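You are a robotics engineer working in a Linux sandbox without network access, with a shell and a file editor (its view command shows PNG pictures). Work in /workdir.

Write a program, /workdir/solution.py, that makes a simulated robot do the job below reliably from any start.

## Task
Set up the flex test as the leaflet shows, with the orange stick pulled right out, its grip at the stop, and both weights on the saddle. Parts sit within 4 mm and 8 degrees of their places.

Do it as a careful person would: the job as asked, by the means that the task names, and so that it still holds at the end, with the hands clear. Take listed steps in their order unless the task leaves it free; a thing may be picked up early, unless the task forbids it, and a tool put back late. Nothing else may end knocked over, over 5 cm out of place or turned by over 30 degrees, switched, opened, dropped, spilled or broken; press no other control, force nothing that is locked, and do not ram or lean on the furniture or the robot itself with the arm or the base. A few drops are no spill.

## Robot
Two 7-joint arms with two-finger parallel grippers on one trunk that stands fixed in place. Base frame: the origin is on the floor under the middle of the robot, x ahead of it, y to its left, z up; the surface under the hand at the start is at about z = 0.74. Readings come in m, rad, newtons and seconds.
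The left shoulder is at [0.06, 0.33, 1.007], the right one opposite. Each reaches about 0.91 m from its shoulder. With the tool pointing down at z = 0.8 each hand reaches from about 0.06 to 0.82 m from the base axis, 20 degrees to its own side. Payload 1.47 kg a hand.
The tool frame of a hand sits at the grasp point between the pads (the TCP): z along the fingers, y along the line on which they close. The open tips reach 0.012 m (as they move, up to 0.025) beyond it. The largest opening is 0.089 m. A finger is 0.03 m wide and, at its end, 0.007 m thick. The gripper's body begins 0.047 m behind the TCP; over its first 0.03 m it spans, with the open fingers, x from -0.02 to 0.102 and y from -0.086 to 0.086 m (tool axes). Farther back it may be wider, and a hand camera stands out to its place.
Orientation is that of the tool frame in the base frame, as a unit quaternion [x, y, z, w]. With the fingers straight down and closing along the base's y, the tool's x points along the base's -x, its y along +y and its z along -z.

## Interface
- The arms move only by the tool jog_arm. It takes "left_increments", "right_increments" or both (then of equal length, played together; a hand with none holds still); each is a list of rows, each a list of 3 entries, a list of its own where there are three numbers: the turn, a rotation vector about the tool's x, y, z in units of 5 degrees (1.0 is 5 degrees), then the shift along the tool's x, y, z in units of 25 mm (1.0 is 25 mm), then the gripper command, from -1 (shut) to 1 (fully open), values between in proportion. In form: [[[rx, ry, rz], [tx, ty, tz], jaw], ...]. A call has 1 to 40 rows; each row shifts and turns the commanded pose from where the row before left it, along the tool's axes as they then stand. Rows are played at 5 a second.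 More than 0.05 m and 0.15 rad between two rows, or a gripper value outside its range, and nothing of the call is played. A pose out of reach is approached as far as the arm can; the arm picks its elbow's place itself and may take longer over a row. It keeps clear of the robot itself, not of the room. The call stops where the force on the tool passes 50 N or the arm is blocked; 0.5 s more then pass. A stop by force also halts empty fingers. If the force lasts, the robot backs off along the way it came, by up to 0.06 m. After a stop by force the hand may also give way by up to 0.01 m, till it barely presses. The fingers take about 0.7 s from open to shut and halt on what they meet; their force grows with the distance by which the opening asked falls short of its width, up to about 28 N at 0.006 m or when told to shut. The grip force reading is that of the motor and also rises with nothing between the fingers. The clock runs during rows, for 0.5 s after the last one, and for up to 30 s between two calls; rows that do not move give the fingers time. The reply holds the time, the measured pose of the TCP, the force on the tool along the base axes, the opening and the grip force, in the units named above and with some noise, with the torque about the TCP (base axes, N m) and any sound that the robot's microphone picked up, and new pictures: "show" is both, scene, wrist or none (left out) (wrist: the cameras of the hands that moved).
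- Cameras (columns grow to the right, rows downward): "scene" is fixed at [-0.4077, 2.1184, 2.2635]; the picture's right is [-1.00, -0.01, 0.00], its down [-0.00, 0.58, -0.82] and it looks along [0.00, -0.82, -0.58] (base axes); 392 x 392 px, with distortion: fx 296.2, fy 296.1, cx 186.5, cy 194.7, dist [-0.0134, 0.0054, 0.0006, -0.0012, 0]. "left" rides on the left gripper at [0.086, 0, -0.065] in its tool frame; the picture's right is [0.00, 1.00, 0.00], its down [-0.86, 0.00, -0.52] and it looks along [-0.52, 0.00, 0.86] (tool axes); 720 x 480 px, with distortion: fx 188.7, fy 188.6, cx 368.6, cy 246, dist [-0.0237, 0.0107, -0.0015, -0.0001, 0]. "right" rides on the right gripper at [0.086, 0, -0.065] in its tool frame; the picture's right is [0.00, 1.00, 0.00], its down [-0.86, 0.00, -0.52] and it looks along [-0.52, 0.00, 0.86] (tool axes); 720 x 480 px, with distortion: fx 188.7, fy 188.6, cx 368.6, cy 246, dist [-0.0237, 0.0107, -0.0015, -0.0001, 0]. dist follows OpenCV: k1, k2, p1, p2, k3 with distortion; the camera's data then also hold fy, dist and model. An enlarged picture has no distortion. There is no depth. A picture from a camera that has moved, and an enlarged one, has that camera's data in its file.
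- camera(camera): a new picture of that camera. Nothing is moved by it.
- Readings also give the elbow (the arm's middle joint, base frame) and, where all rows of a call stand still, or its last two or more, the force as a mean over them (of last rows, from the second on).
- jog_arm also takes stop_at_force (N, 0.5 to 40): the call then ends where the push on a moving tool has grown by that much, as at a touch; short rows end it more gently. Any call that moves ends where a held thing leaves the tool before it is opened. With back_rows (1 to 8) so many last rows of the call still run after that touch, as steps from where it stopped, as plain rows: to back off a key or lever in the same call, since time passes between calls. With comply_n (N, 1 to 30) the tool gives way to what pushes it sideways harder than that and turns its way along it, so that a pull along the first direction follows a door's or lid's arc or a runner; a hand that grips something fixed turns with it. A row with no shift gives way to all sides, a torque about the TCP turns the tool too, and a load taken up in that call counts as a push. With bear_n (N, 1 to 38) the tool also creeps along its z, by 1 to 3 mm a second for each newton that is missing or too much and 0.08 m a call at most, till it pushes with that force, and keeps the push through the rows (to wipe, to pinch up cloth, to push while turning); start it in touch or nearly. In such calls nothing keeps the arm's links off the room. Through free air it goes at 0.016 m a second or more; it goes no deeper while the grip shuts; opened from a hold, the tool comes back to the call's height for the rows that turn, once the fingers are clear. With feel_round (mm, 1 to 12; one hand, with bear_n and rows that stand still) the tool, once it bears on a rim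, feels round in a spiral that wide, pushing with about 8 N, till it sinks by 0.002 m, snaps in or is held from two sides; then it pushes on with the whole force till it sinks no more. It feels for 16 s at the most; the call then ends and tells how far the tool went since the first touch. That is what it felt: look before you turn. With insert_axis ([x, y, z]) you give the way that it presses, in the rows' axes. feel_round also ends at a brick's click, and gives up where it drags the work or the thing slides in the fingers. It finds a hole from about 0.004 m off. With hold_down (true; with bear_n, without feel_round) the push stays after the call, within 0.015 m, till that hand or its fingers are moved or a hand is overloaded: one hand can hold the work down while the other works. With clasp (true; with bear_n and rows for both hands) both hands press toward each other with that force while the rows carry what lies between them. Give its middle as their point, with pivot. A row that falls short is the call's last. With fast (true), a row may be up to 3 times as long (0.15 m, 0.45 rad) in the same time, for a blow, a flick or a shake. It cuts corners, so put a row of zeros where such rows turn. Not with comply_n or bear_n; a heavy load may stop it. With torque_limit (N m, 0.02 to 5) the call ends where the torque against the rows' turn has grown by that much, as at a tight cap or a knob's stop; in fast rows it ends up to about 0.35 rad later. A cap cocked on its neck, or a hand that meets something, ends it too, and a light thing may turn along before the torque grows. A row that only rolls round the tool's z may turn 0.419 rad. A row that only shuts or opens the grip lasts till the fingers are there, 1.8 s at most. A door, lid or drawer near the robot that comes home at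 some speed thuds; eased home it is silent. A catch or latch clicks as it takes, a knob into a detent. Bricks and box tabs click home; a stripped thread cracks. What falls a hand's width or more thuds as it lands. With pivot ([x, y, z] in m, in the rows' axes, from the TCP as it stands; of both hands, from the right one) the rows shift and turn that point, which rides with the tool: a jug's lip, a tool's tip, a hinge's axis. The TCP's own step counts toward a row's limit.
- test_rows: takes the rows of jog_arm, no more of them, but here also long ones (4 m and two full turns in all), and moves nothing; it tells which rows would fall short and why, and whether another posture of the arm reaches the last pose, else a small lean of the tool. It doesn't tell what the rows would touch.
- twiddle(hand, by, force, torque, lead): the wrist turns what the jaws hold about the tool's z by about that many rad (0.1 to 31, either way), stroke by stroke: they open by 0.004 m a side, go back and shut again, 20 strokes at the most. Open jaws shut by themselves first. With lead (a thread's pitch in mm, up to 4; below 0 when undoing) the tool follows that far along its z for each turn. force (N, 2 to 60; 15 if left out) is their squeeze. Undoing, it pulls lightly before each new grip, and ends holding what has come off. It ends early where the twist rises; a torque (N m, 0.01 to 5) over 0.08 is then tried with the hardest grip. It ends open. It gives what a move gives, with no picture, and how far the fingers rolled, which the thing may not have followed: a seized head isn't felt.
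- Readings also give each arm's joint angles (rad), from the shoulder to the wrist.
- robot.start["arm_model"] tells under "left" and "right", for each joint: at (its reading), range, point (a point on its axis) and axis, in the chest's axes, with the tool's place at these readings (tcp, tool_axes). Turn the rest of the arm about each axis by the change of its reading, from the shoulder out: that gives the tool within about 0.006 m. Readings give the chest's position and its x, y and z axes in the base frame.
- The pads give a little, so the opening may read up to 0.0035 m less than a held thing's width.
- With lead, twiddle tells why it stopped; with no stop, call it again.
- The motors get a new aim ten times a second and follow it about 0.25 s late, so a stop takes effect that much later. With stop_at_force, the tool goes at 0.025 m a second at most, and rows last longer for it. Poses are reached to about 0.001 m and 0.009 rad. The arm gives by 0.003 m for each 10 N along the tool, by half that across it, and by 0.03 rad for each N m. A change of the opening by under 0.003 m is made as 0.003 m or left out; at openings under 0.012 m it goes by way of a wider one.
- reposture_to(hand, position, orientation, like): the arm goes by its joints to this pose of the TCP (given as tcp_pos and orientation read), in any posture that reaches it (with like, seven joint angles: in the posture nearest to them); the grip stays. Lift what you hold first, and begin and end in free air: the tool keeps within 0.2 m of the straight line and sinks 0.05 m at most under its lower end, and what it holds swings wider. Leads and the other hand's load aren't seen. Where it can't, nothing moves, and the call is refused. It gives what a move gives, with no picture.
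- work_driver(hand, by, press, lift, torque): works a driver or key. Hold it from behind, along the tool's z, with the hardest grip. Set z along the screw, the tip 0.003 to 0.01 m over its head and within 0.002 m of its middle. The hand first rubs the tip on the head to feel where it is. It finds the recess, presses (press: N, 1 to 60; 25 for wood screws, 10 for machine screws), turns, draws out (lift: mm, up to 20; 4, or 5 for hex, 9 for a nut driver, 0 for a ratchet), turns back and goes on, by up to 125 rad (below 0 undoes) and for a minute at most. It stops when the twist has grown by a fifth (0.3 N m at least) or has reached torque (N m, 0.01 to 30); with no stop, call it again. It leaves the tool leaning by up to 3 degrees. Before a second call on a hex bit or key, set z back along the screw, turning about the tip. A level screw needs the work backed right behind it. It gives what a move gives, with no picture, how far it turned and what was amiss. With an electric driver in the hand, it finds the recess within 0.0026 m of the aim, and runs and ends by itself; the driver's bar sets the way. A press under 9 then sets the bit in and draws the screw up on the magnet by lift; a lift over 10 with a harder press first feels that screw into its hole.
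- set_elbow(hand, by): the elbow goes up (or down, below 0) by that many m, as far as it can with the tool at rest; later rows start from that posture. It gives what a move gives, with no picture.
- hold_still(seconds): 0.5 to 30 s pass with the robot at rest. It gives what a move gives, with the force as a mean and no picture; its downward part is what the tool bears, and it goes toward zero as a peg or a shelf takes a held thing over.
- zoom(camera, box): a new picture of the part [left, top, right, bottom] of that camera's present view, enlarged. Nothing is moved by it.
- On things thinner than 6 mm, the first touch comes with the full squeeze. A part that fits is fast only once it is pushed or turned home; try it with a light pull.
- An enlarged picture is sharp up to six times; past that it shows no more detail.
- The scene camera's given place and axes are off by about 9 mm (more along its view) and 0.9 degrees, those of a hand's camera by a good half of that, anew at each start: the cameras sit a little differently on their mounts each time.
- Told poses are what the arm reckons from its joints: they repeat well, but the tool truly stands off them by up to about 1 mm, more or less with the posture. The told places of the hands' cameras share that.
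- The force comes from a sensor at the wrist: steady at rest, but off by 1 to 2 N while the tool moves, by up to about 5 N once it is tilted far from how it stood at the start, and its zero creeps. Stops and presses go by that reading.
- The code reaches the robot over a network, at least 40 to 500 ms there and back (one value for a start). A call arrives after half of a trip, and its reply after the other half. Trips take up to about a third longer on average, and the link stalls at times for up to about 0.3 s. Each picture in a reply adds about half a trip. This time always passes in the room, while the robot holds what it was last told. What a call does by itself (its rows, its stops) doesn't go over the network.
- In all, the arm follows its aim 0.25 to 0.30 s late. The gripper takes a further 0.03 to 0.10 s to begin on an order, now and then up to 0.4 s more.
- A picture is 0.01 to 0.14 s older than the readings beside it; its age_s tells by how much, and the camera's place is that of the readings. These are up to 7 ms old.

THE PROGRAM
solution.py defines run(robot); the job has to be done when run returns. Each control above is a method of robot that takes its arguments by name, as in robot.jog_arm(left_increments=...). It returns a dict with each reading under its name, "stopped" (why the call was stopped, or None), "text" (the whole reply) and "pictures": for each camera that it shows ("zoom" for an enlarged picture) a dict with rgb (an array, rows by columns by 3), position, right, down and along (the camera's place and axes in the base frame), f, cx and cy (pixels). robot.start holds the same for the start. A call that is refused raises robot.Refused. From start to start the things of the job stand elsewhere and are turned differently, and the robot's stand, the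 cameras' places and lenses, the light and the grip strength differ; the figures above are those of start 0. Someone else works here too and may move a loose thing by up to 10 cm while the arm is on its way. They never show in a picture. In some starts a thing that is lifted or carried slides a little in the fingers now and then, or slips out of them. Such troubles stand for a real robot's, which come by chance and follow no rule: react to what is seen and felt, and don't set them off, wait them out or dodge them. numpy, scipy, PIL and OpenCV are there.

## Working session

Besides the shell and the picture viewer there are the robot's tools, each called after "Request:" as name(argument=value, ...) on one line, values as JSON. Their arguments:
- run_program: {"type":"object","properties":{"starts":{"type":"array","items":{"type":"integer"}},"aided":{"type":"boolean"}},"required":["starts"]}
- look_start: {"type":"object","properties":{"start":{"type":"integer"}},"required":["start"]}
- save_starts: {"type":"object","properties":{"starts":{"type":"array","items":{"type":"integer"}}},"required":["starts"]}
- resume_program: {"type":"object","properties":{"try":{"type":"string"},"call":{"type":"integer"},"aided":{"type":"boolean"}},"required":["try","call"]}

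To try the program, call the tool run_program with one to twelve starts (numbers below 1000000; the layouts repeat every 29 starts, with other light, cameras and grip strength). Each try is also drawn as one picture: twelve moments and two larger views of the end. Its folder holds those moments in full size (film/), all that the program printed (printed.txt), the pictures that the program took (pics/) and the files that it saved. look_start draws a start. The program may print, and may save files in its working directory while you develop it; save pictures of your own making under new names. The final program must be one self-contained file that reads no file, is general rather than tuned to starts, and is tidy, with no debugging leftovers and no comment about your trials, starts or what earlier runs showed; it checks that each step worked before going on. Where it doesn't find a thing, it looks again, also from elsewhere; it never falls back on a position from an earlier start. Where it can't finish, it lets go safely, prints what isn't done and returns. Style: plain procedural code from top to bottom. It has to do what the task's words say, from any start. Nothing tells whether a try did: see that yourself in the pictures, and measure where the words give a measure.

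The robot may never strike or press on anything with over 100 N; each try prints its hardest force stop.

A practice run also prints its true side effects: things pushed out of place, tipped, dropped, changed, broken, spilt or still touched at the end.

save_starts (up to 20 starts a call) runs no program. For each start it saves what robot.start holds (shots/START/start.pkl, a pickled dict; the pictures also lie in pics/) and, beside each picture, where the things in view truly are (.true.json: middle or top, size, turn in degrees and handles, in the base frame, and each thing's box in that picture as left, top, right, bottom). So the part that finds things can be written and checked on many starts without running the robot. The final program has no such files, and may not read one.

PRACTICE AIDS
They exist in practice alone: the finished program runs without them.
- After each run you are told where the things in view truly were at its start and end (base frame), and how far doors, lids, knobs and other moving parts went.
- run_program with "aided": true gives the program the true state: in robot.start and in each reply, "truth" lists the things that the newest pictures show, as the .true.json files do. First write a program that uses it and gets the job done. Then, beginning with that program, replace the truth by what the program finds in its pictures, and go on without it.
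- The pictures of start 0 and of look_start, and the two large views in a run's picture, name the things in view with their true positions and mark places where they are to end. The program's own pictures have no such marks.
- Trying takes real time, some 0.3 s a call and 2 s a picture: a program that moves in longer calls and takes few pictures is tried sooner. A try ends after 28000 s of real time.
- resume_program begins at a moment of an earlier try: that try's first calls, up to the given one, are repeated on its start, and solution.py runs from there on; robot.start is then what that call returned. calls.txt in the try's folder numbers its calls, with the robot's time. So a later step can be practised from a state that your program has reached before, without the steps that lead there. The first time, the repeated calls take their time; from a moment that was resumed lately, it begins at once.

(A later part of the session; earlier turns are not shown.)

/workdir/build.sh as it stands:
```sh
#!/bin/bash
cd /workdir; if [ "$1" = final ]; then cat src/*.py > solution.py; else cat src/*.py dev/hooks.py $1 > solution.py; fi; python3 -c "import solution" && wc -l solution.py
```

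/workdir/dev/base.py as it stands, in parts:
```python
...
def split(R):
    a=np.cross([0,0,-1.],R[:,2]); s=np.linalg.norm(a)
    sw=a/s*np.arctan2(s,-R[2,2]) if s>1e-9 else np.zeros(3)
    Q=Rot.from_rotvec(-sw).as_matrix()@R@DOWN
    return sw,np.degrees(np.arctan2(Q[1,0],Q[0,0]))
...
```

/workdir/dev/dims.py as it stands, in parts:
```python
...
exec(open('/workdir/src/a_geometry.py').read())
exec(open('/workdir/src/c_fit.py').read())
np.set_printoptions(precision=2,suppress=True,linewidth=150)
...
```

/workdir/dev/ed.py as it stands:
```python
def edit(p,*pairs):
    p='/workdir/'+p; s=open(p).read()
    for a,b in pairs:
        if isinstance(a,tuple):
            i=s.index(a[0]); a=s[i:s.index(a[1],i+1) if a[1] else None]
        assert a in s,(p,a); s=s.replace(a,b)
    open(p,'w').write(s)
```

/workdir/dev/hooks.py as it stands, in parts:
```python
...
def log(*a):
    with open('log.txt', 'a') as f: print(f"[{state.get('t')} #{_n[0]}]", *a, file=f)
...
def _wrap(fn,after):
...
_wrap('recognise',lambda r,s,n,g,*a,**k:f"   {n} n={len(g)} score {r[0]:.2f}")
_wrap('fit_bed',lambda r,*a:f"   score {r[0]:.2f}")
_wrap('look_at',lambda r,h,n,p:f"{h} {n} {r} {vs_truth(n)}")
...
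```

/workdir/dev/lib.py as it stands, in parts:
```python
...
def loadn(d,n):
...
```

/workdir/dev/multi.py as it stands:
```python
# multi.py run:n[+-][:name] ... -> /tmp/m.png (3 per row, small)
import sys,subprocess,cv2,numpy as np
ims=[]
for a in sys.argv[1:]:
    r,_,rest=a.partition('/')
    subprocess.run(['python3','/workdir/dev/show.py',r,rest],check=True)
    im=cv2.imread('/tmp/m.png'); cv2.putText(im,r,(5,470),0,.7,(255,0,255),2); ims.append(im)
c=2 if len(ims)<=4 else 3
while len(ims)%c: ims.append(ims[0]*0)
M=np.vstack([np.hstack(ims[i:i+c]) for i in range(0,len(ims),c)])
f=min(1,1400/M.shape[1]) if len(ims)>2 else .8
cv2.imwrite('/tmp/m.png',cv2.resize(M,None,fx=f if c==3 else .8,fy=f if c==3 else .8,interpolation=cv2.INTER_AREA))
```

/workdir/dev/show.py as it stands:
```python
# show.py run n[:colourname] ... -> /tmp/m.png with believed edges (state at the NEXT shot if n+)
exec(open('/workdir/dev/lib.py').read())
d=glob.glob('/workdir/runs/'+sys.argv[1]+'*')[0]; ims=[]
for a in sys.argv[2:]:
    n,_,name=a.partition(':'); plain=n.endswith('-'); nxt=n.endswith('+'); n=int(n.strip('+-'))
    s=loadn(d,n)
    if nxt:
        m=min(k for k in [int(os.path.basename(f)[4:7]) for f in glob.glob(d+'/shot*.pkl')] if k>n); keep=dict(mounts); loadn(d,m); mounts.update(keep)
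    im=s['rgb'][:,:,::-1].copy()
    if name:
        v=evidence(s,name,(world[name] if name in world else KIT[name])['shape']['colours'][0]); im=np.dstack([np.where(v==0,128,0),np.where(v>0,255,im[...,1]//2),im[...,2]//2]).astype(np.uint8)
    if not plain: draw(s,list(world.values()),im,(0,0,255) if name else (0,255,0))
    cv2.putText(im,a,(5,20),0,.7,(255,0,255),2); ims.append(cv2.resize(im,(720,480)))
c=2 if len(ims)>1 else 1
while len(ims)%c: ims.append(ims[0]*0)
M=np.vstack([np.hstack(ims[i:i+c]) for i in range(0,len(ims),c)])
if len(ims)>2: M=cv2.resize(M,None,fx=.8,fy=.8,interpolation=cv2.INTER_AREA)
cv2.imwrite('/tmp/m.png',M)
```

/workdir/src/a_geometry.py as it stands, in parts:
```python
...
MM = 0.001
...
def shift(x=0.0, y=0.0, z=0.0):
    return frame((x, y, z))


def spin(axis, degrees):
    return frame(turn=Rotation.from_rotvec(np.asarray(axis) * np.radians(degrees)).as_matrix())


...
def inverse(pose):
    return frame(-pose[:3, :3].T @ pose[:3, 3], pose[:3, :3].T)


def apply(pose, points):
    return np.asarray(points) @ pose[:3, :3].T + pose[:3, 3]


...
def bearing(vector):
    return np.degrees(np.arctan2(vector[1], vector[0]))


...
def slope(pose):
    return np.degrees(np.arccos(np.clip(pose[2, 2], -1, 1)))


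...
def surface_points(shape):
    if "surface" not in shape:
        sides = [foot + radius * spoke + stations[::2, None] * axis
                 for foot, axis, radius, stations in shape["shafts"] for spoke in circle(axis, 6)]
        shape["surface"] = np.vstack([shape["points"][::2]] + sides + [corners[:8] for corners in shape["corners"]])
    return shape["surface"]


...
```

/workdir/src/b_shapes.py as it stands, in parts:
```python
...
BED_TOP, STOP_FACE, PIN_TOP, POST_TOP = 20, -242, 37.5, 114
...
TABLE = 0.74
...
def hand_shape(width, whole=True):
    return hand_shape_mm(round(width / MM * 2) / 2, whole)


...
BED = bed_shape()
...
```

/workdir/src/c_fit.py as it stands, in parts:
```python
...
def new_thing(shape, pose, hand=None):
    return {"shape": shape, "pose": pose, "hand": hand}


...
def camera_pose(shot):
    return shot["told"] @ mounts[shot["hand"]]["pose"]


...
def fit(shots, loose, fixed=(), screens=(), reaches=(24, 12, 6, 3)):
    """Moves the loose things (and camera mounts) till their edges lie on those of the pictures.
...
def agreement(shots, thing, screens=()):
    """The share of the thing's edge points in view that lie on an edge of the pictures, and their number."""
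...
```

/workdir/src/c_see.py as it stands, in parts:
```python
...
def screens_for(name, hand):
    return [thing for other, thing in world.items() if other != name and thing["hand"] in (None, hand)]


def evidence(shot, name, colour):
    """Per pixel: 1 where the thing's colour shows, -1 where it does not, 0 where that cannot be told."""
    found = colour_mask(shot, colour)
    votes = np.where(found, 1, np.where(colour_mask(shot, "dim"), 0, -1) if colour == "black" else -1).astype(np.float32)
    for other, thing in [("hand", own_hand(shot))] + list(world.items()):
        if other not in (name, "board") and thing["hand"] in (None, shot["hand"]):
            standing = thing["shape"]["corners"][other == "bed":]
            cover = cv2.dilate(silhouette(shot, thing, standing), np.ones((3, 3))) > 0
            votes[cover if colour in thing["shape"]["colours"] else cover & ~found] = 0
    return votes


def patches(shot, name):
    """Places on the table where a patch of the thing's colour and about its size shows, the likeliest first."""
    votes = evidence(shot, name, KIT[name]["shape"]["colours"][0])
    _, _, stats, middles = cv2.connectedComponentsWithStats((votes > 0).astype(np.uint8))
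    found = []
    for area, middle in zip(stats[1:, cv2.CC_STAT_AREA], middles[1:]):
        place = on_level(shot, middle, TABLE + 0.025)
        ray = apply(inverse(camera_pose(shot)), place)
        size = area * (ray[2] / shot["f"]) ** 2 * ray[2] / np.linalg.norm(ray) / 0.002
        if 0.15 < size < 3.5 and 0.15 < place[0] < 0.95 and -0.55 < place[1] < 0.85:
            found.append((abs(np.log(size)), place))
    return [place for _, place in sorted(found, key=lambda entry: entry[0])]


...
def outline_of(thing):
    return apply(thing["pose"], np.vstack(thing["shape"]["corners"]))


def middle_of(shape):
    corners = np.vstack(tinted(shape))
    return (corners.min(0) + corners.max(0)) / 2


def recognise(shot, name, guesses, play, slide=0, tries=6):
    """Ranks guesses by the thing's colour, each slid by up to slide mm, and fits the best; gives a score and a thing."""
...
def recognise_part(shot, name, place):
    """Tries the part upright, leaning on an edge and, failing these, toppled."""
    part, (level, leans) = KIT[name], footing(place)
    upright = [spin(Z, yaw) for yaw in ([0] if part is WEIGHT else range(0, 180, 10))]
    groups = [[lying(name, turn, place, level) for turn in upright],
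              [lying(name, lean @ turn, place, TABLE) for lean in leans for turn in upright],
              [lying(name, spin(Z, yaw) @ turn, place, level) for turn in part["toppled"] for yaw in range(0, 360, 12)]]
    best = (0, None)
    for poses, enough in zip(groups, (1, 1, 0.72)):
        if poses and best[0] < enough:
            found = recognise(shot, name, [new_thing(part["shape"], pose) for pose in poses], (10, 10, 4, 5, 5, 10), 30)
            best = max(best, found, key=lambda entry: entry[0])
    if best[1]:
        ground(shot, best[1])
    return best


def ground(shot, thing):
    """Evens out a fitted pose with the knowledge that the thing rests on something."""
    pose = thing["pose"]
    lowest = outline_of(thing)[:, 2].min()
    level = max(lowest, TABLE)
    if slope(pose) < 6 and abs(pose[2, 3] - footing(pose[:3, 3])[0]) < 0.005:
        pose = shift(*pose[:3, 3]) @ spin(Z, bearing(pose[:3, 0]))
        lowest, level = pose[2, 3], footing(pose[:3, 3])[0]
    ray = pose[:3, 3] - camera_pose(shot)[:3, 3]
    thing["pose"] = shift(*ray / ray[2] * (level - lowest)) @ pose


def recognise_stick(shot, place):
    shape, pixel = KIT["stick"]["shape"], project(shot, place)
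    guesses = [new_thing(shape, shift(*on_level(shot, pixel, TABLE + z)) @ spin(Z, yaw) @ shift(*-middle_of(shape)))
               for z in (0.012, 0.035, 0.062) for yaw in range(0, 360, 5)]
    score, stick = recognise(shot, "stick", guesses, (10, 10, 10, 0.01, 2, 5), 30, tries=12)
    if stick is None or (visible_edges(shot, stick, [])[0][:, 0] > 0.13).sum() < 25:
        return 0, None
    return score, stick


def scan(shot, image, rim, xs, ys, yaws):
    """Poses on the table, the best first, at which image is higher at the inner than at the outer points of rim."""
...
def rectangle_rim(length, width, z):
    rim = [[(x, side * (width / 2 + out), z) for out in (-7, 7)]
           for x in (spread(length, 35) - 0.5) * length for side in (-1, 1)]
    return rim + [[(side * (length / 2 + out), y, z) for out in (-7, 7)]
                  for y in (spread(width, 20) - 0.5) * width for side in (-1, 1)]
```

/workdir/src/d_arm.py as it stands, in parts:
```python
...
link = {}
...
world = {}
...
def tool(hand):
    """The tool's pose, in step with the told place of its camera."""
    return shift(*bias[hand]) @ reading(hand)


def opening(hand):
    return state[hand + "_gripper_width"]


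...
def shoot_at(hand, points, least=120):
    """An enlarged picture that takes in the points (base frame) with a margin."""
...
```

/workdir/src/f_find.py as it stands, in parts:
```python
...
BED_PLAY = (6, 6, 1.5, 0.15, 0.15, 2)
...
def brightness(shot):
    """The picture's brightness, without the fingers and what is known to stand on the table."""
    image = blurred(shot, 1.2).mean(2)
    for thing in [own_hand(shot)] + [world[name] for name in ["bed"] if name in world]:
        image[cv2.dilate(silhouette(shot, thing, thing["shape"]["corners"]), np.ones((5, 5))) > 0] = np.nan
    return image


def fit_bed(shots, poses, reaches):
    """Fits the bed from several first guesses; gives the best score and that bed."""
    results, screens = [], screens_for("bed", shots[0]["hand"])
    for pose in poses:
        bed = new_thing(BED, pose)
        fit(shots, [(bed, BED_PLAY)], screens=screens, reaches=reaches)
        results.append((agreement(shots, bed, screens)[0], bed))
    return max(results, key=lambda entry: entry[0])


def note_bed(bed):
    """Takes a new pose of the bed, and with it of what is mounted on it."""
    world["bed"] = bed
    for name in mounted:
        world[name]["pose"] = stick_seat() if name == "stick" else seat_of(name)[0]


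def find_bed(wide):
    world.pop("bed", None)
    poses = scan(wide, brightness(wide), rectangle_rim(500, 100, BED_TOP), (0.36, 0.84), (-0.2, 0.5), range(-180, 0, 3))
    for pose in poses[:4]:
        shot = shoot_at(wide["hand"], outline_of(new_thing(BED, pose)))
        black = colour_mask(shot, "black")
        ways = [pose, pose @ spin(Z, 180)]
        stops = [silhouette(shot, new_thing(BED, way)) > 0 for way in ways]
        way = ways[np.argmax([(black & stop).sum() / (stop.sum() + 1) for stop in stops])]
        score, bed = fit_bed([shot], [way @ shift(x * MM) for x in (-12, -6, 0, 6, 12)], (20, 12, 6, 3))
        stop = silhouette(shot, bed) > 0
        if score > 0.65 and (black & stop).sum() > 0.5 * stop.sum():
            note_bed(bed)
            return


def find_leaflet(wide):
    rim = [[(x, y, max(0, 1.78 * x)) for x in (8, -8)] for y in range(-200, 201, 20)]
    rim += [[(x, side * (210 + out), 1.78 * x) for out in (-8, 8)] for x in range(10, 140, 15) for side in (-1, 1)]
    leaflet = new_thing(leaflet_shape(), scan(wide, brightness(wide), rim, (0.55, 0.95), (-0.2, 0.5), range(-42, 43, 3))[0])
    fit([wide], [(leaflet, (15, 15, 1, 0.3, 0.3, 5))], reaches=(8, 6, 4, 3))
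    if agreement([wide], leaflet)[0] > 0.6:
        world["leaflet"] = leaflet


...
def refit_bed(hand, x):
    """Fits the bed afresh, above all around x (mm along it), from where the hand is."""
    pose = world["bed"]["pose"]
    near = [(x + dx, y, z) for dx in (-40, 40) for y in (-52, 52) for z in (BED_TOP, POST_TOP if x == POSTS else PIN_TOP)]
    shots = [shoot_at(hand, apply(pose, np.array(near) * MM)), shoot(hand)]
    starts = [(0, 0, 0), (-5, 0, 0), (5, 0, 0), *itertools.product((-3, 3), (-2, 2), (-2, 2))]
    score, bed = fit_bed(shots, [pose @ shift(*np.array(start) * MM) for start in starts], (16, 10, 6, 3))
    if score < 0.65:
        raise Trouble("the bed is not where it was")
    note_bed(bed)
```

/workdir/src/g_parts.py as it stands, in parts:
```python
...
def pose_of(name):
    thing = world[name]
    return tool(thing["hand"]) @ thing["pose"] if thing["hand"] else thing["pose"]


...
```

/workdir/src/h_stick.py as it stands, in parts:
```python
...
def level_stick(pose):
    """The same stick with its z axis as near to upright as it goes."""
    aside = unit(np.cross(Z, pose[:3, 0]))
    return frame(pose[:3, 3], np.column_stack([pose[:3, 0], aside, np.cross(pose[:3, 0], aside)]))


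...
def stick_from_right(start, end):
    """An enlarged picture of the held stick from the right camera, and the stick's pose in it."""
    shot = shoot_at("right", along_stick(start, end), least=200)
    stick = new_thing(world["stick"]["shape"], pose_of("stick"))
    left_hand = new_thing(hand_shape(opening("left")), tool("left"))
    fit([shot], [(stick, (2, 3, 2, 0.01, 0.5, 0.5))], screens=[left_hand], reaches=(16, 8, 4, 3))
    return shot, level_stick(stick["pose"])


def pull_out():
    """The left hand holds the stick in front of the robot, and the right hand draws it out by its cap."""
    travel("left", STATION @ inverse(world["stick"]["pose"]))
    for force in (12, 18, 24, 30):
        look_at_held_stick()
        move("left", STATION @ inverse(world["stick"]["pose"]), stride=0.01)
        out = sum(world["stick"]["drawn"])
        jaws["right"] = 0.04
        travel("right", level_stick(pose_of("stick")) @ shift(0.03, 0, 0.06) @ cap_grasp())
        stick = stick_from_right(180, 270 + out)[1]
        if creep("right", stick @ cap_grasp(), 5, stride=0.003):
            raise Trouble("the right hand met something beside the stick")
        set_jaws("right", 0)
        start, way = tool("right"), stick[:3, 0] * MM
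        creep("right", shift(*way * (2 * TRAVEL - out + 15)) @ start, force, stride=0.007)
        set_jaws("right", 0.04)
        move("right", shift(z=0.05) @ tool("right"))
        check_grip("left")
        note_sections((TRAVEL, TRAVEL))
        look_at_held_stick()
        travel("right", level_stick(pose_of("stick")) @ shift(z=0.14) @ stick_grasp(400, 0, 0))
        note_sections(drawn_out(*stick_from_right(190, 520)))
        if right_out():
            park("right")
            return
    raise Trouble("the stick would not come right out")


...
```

View /tmp/m.png

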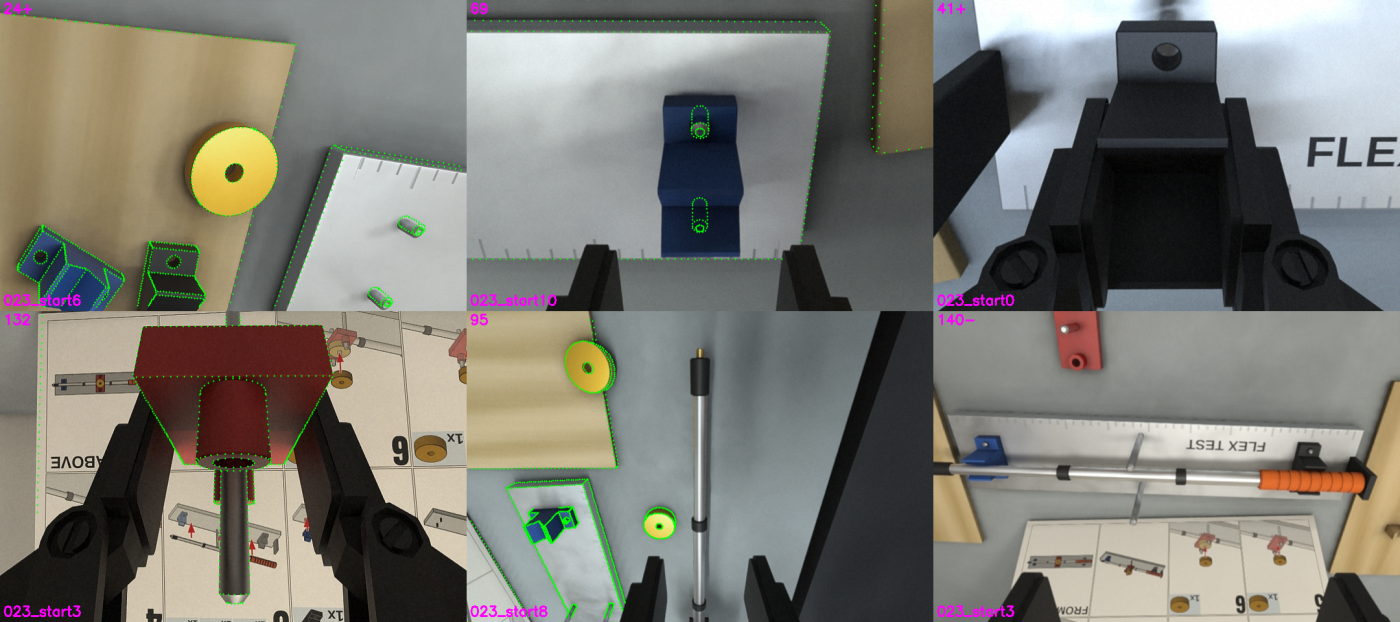

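```bash
cd /workdir && python3 - <<'EOF'
exec(open('/workdir/dev/ed.py').read())
# multi-start fit
open('/workdir/src/c_fit.py','a').write('''

def best_fit(shots, shape, poses, play, screens, reaches=(16, 10, 6, 3)):
    """Fits a shape from several first guesses; gives the best score and that thing.

    Edges across a long shape count as much as all others, as they alone fix it lengthwise.
    """
    across = np.abs(shape["tangents"][:, 0]) < 0.99
    marks = dict(shape, points=shape["points"][across], tangents=shape["tangents"][across])
    results = []
    for pose in poses:
        thing = new_thing(shape, pose)
        fit(shots, [(thing, play)], screens=screens, reaches=reaches)
        results.append((np.mean([agreement(shots, dict(thing, shape=part), screens)[0] for part in (shape, marks)]), thing))
    return max(results, key=lambda entry: entry[0])
''')
edit('src/f_find.py',(('def fit_bed(','def note_bed'),''),
(('def find_bed(','def find_leaflet'),'''def find_bed(wide):
    poses = scan(wide, brightness(wide), rectangle_rim(500, 100, BED_TOP), (0.36, 0.84), (-0.2, 0.5), range(-180, 0, 3))
    for pose in [link["bed"]] * ("bed" in link) + poses[:4] if "bed" in link else poses[:4]:
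        shot = shoot_at(wide["hand"], outline_of(new_thing(BED, pose)))
        starts = [pose @ spin(Z, turn) @ shift(x * MM) for turn in (0, 180) for x in (0, -6, 6, -12, 12)]
        score, bed = best_fit([shot], BED, starts, BED_PLAY, screens_for("bed", wide["hand"]), (20, 12, 6, 3))
        if score > 0.65:
            note_bed(bed)
            return


'''),
('[link["bed"]] * ("bed" in link) + poses[:4] if "bed" in link else poses[:4]','link.get("bed was at", []) + poses[:4]'),
('''    world["bed"] = bed
    for name''','''    world["bed"], link["bed was at"] = bed, [bed["pose"]]
    for name'''),
('''fit_bed(shots, [pose @ shift(*np.array(start) * MM) for start in starts], (16, 10, 6, 3))
    if score < 0.65:''','''best_fit(shots, BED, [pose @ shift(*np.array(start) * MM) for start in starts], BED_PLAY,
                          screens_for("bed", hand))
    if score < 0.6:'''))
edit('src/c_see.py',('''def evidence(shot, name, colour):''','''def evidence(shot, name, colour, ignored=("board", "leaflet")):'''),
('''if other not in (name, "board") and thing''','''if other not in (name, *ignored) and thing'''),
('''KIT[name]["shape"]["colours"][0])
    _, _, stats''','''KIT[name]["shape"]["colours"][0], ignored=["board"])
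    _, _, stats'''),
(('    best = (0, None)\n    for poses, enough in zip(groups','def recognise_stick'),'''    best = (0, None)
    for poses, handicap, enough in zip(groups, (0, 0.03, 0.03), (1, 1, 0.72)):
        if poses and best[0] < enough:
            guesses = [new_thing(part["shape"], pose) for pose in poses]
            score, thing = recognise(shot, name, guesses, (10, 10, 4, 5, 5, 10), 30)
            best = max(best, (score - handicap, thing), key=lambda entry: entry[0])
    if best[1]:
        if slope(best[1]["pose"]) < (5 if leans else 15):
            middle, yaw = apply(best[1]["pose"], middle_of(part["shape"])), bearing(best[1]["pose"][:3, 0])
            best[1]["pose"] = shift(*middle) @ spin(Z, yaw) @ shift(*-middle_of(part["shape"]))
        ground(shot, best[1])
    return best


def ground(shot, thing):
    """Slides a fitted thing along the line of sight till it rests on the table, the board or the bed."""
    ray = apply(thing["pose"], middle_of(thing["shape"])) - camera_pose(shot)[:3, 3]
    slabs = [world[name] for name in ("board", "bed") if name in world]
    for rise in np.arange(0.025, -0.0125, -0.0005):
        pose = shift(*ray / ray[2] * (rise - 0.0005)) @ thing["pose"]
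        points = apply(pose, surface_points(thing["shape"]))
        gaps = [(apply(inverse(slab["pose"]), points) @ slab["shape"]["planes"][0][:, :3].T
                 + slab["shape"]["planes"][0][:, 3]).max(1).min() for slab in slabs]
        if min(gaps + [points[:, 2].min() - TABLE]) < 0:
            thing["pose"] = shift(*ray / ray[2] * rise) @ thing["pose"]
            return


'''))
edit('src/h_stick.py',(('    stick = new_thing(world["stick"]["shape"], pose_of("stick"))','def pull_out'),'''    starts = [pose_of("stick") @ shift(y=aside * MM) for aside in (0, -3, 3, -6, 6)]
    left_hand = new_thing(hand_shape(opening("left")), tool("left"))
    stick = best_fit([shot], world["stick"]["shape"], starts, (2, 3, 2, 0.01, 0.5, 0.5), [left_hand])[1]
    return shot, level_stick(stick["pose"])


'''))
edit('dev/hooks.py',("""_wrap('fit_bed',lambda r,*a:f"   score {r[0]:.2f}")""","""_wrap('best_fit',lambda r,*a:f"   score {r[0]:.2f}")"""))
EOF
cat > /tmp/a.py <<'EOF'
exec(open('/workdir/dev/lib.py').read())
import re
TN={'grip rest':'grip rest','tip rest':'tip rest','saddle':'load saddle','first weight':'disc weight','second weight':'disc weight'}
bad=0;n=0
for d in sorted(glob.glob('/workdir/runs/023*')):
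    for m in re.finditer(r'#(\d+)\] look_at \w+ (.*?) True at \[(.*?)\]',open(d+'/log.txt').read()):
        k,name,p=int(m[1]),m[2],np.array(m[3].split(),float)/1e3
        if name=='stick' or k>260: continue
        s=loadn(d,k); sc,t=recognise_part(s,name,p)
        c=apply(t['pose'],middle_of(t['shape'])); tr=min([x for x in s['truth'] if x['name']==TN[name]],key=lambda x:np.linalg.norm(c-x['centre']))
        e=(c-tr['centre'])*1e3; n+=1
        if np.abs(e).max()>2.8 or abs(slope(t['pose'])-tr['tilt'])>4 or sc<.7: print(d[-7:],k,name,round(sc,2),e,round(slope(t['pose'])),tr['tilt'])
print(n)
EOF
time python3 /tmp/a.py
```

```text
_start0 174 saddle 0.67 [ 0.25 -0.66 -0.15] 0 0
start10 29 grip rest 0.29 [ 1.1  -2.74  3.71] 12 0
_start4 25 second weight 0.79 [ 1.73 -2.88  0.26] 0 0
_start6 23 saddle 0.91 [-2.81 -0.68 -0.01] 0 0
_start8 25 second weight 0.67 [ 0.85 -0.01  0.2 ] 0 0
131
real	0m23.904s
user	0m23.454s
sys	0m0.633s
```

```bash
cd /workdir && grep -E "#(2[6-9]|30)\]" runs/023_start10/log.txt | grep -v jog | cut -c1-150; grep -E "survey_stick|drawn_out" runs/023_start12/log.txt | cut -c1-150 | head -8;  grep -E "survey_stick|drawn_out" runs/023_start11/log.txt | cut -c1-150 | head -5; python3 dev/multi.py 023_start10/29+ "023_start10/29:grip rest" 023_start12/186 023_start11/121+ 023_start0/174+ "023_start8/25:second weight" 2>&1 | tail -1 && echo ok
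```

```text
[35.7 #27] recognise    grip rest n=18 score 0.15 (0.2s)
[35.7 #27] recognise    grip rest n=90 score 0.44 (0.2s)
[35.7 #27] look_at left grip rest False at [618.2 -94.3 769.8] yaw 87.9 tilt 0.0 | err [-1.8 -1.3 -0.2] tyaw -92.0 ttilt 0 (1.5s)
[35.7 #29] recognise    grip rest n=18 score 0.79 (0.2s)
[35.7 #29] look_at left grip rest True at [619.2 -93.6 769.8] yaw 87.8 tilt 0.0 | err [-0.8 -0.6 -0.2] tyaw -92.0 ttilt 0 (1.4s)
[35.7 #29] plan_pick grip rest left direct True cost 0.4 w 0.026 lean 12 yaw 178 (0.2s)
[133.1 #85] drawn_out [0.2 0.3] [] (0.2s)
[133.1 #85] survey_stick at [614.1 570.7 774. ] yaw 0.8 tilt 0.2 | err [ 2.1 -0.3 -1. ] tyaw 1.0 ttilt 0 (16.0s)
[210.1 #124] drawn_out [0.8 0.5] [] (0.1s)
[210.1 #124] survey_stick at [380.9 153.9 749.9] yaw -87.6 tilt 0.3 | err [-1.1 -2.1 -2.1] tyaw -88.0 ttilt 78 (10.4s)
[260.4 #155] drawn_out [0.5 0.2] [] (0.2s)
[260.4 #155] survey_stick at [381.1 153.8 749.8] yaw -87.6 tilt 0.2 | err [-0.9 -2.2 -2.2] tyaw -88.0 ttilt 78 (10.0s)
[310.9 #186] TROUBLE in drawn_out the stick's collars cannot be made out
[361.6 #217] TROUBLE in drawn_out the stick's collars cannot be made out
[146.2 #77] drawn_out [0.4 0.7] [] (0.1s)
[146.2 #77] survey_stick at [584.3 589.9 774. ] yaw 1.6 tilt 0.3 | err [ 2.3 -0.1 -1. ] tyaw 2.0 ttilt 0 (18.8s)
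[202.8 #95] drawn_out [122.3 120.9] [] (0.2s)
[258.3 #121] drawn_out [123.1 124.8] [] (0.4s)
[258.3 #121] survey_stick at [517.9 354.8 750.6] yaw -98.1 tilt 1.3 | err [-0.1 -1.2 -1.4] tyaw -98.0 ttilt 166 (22.2s)
ok
```

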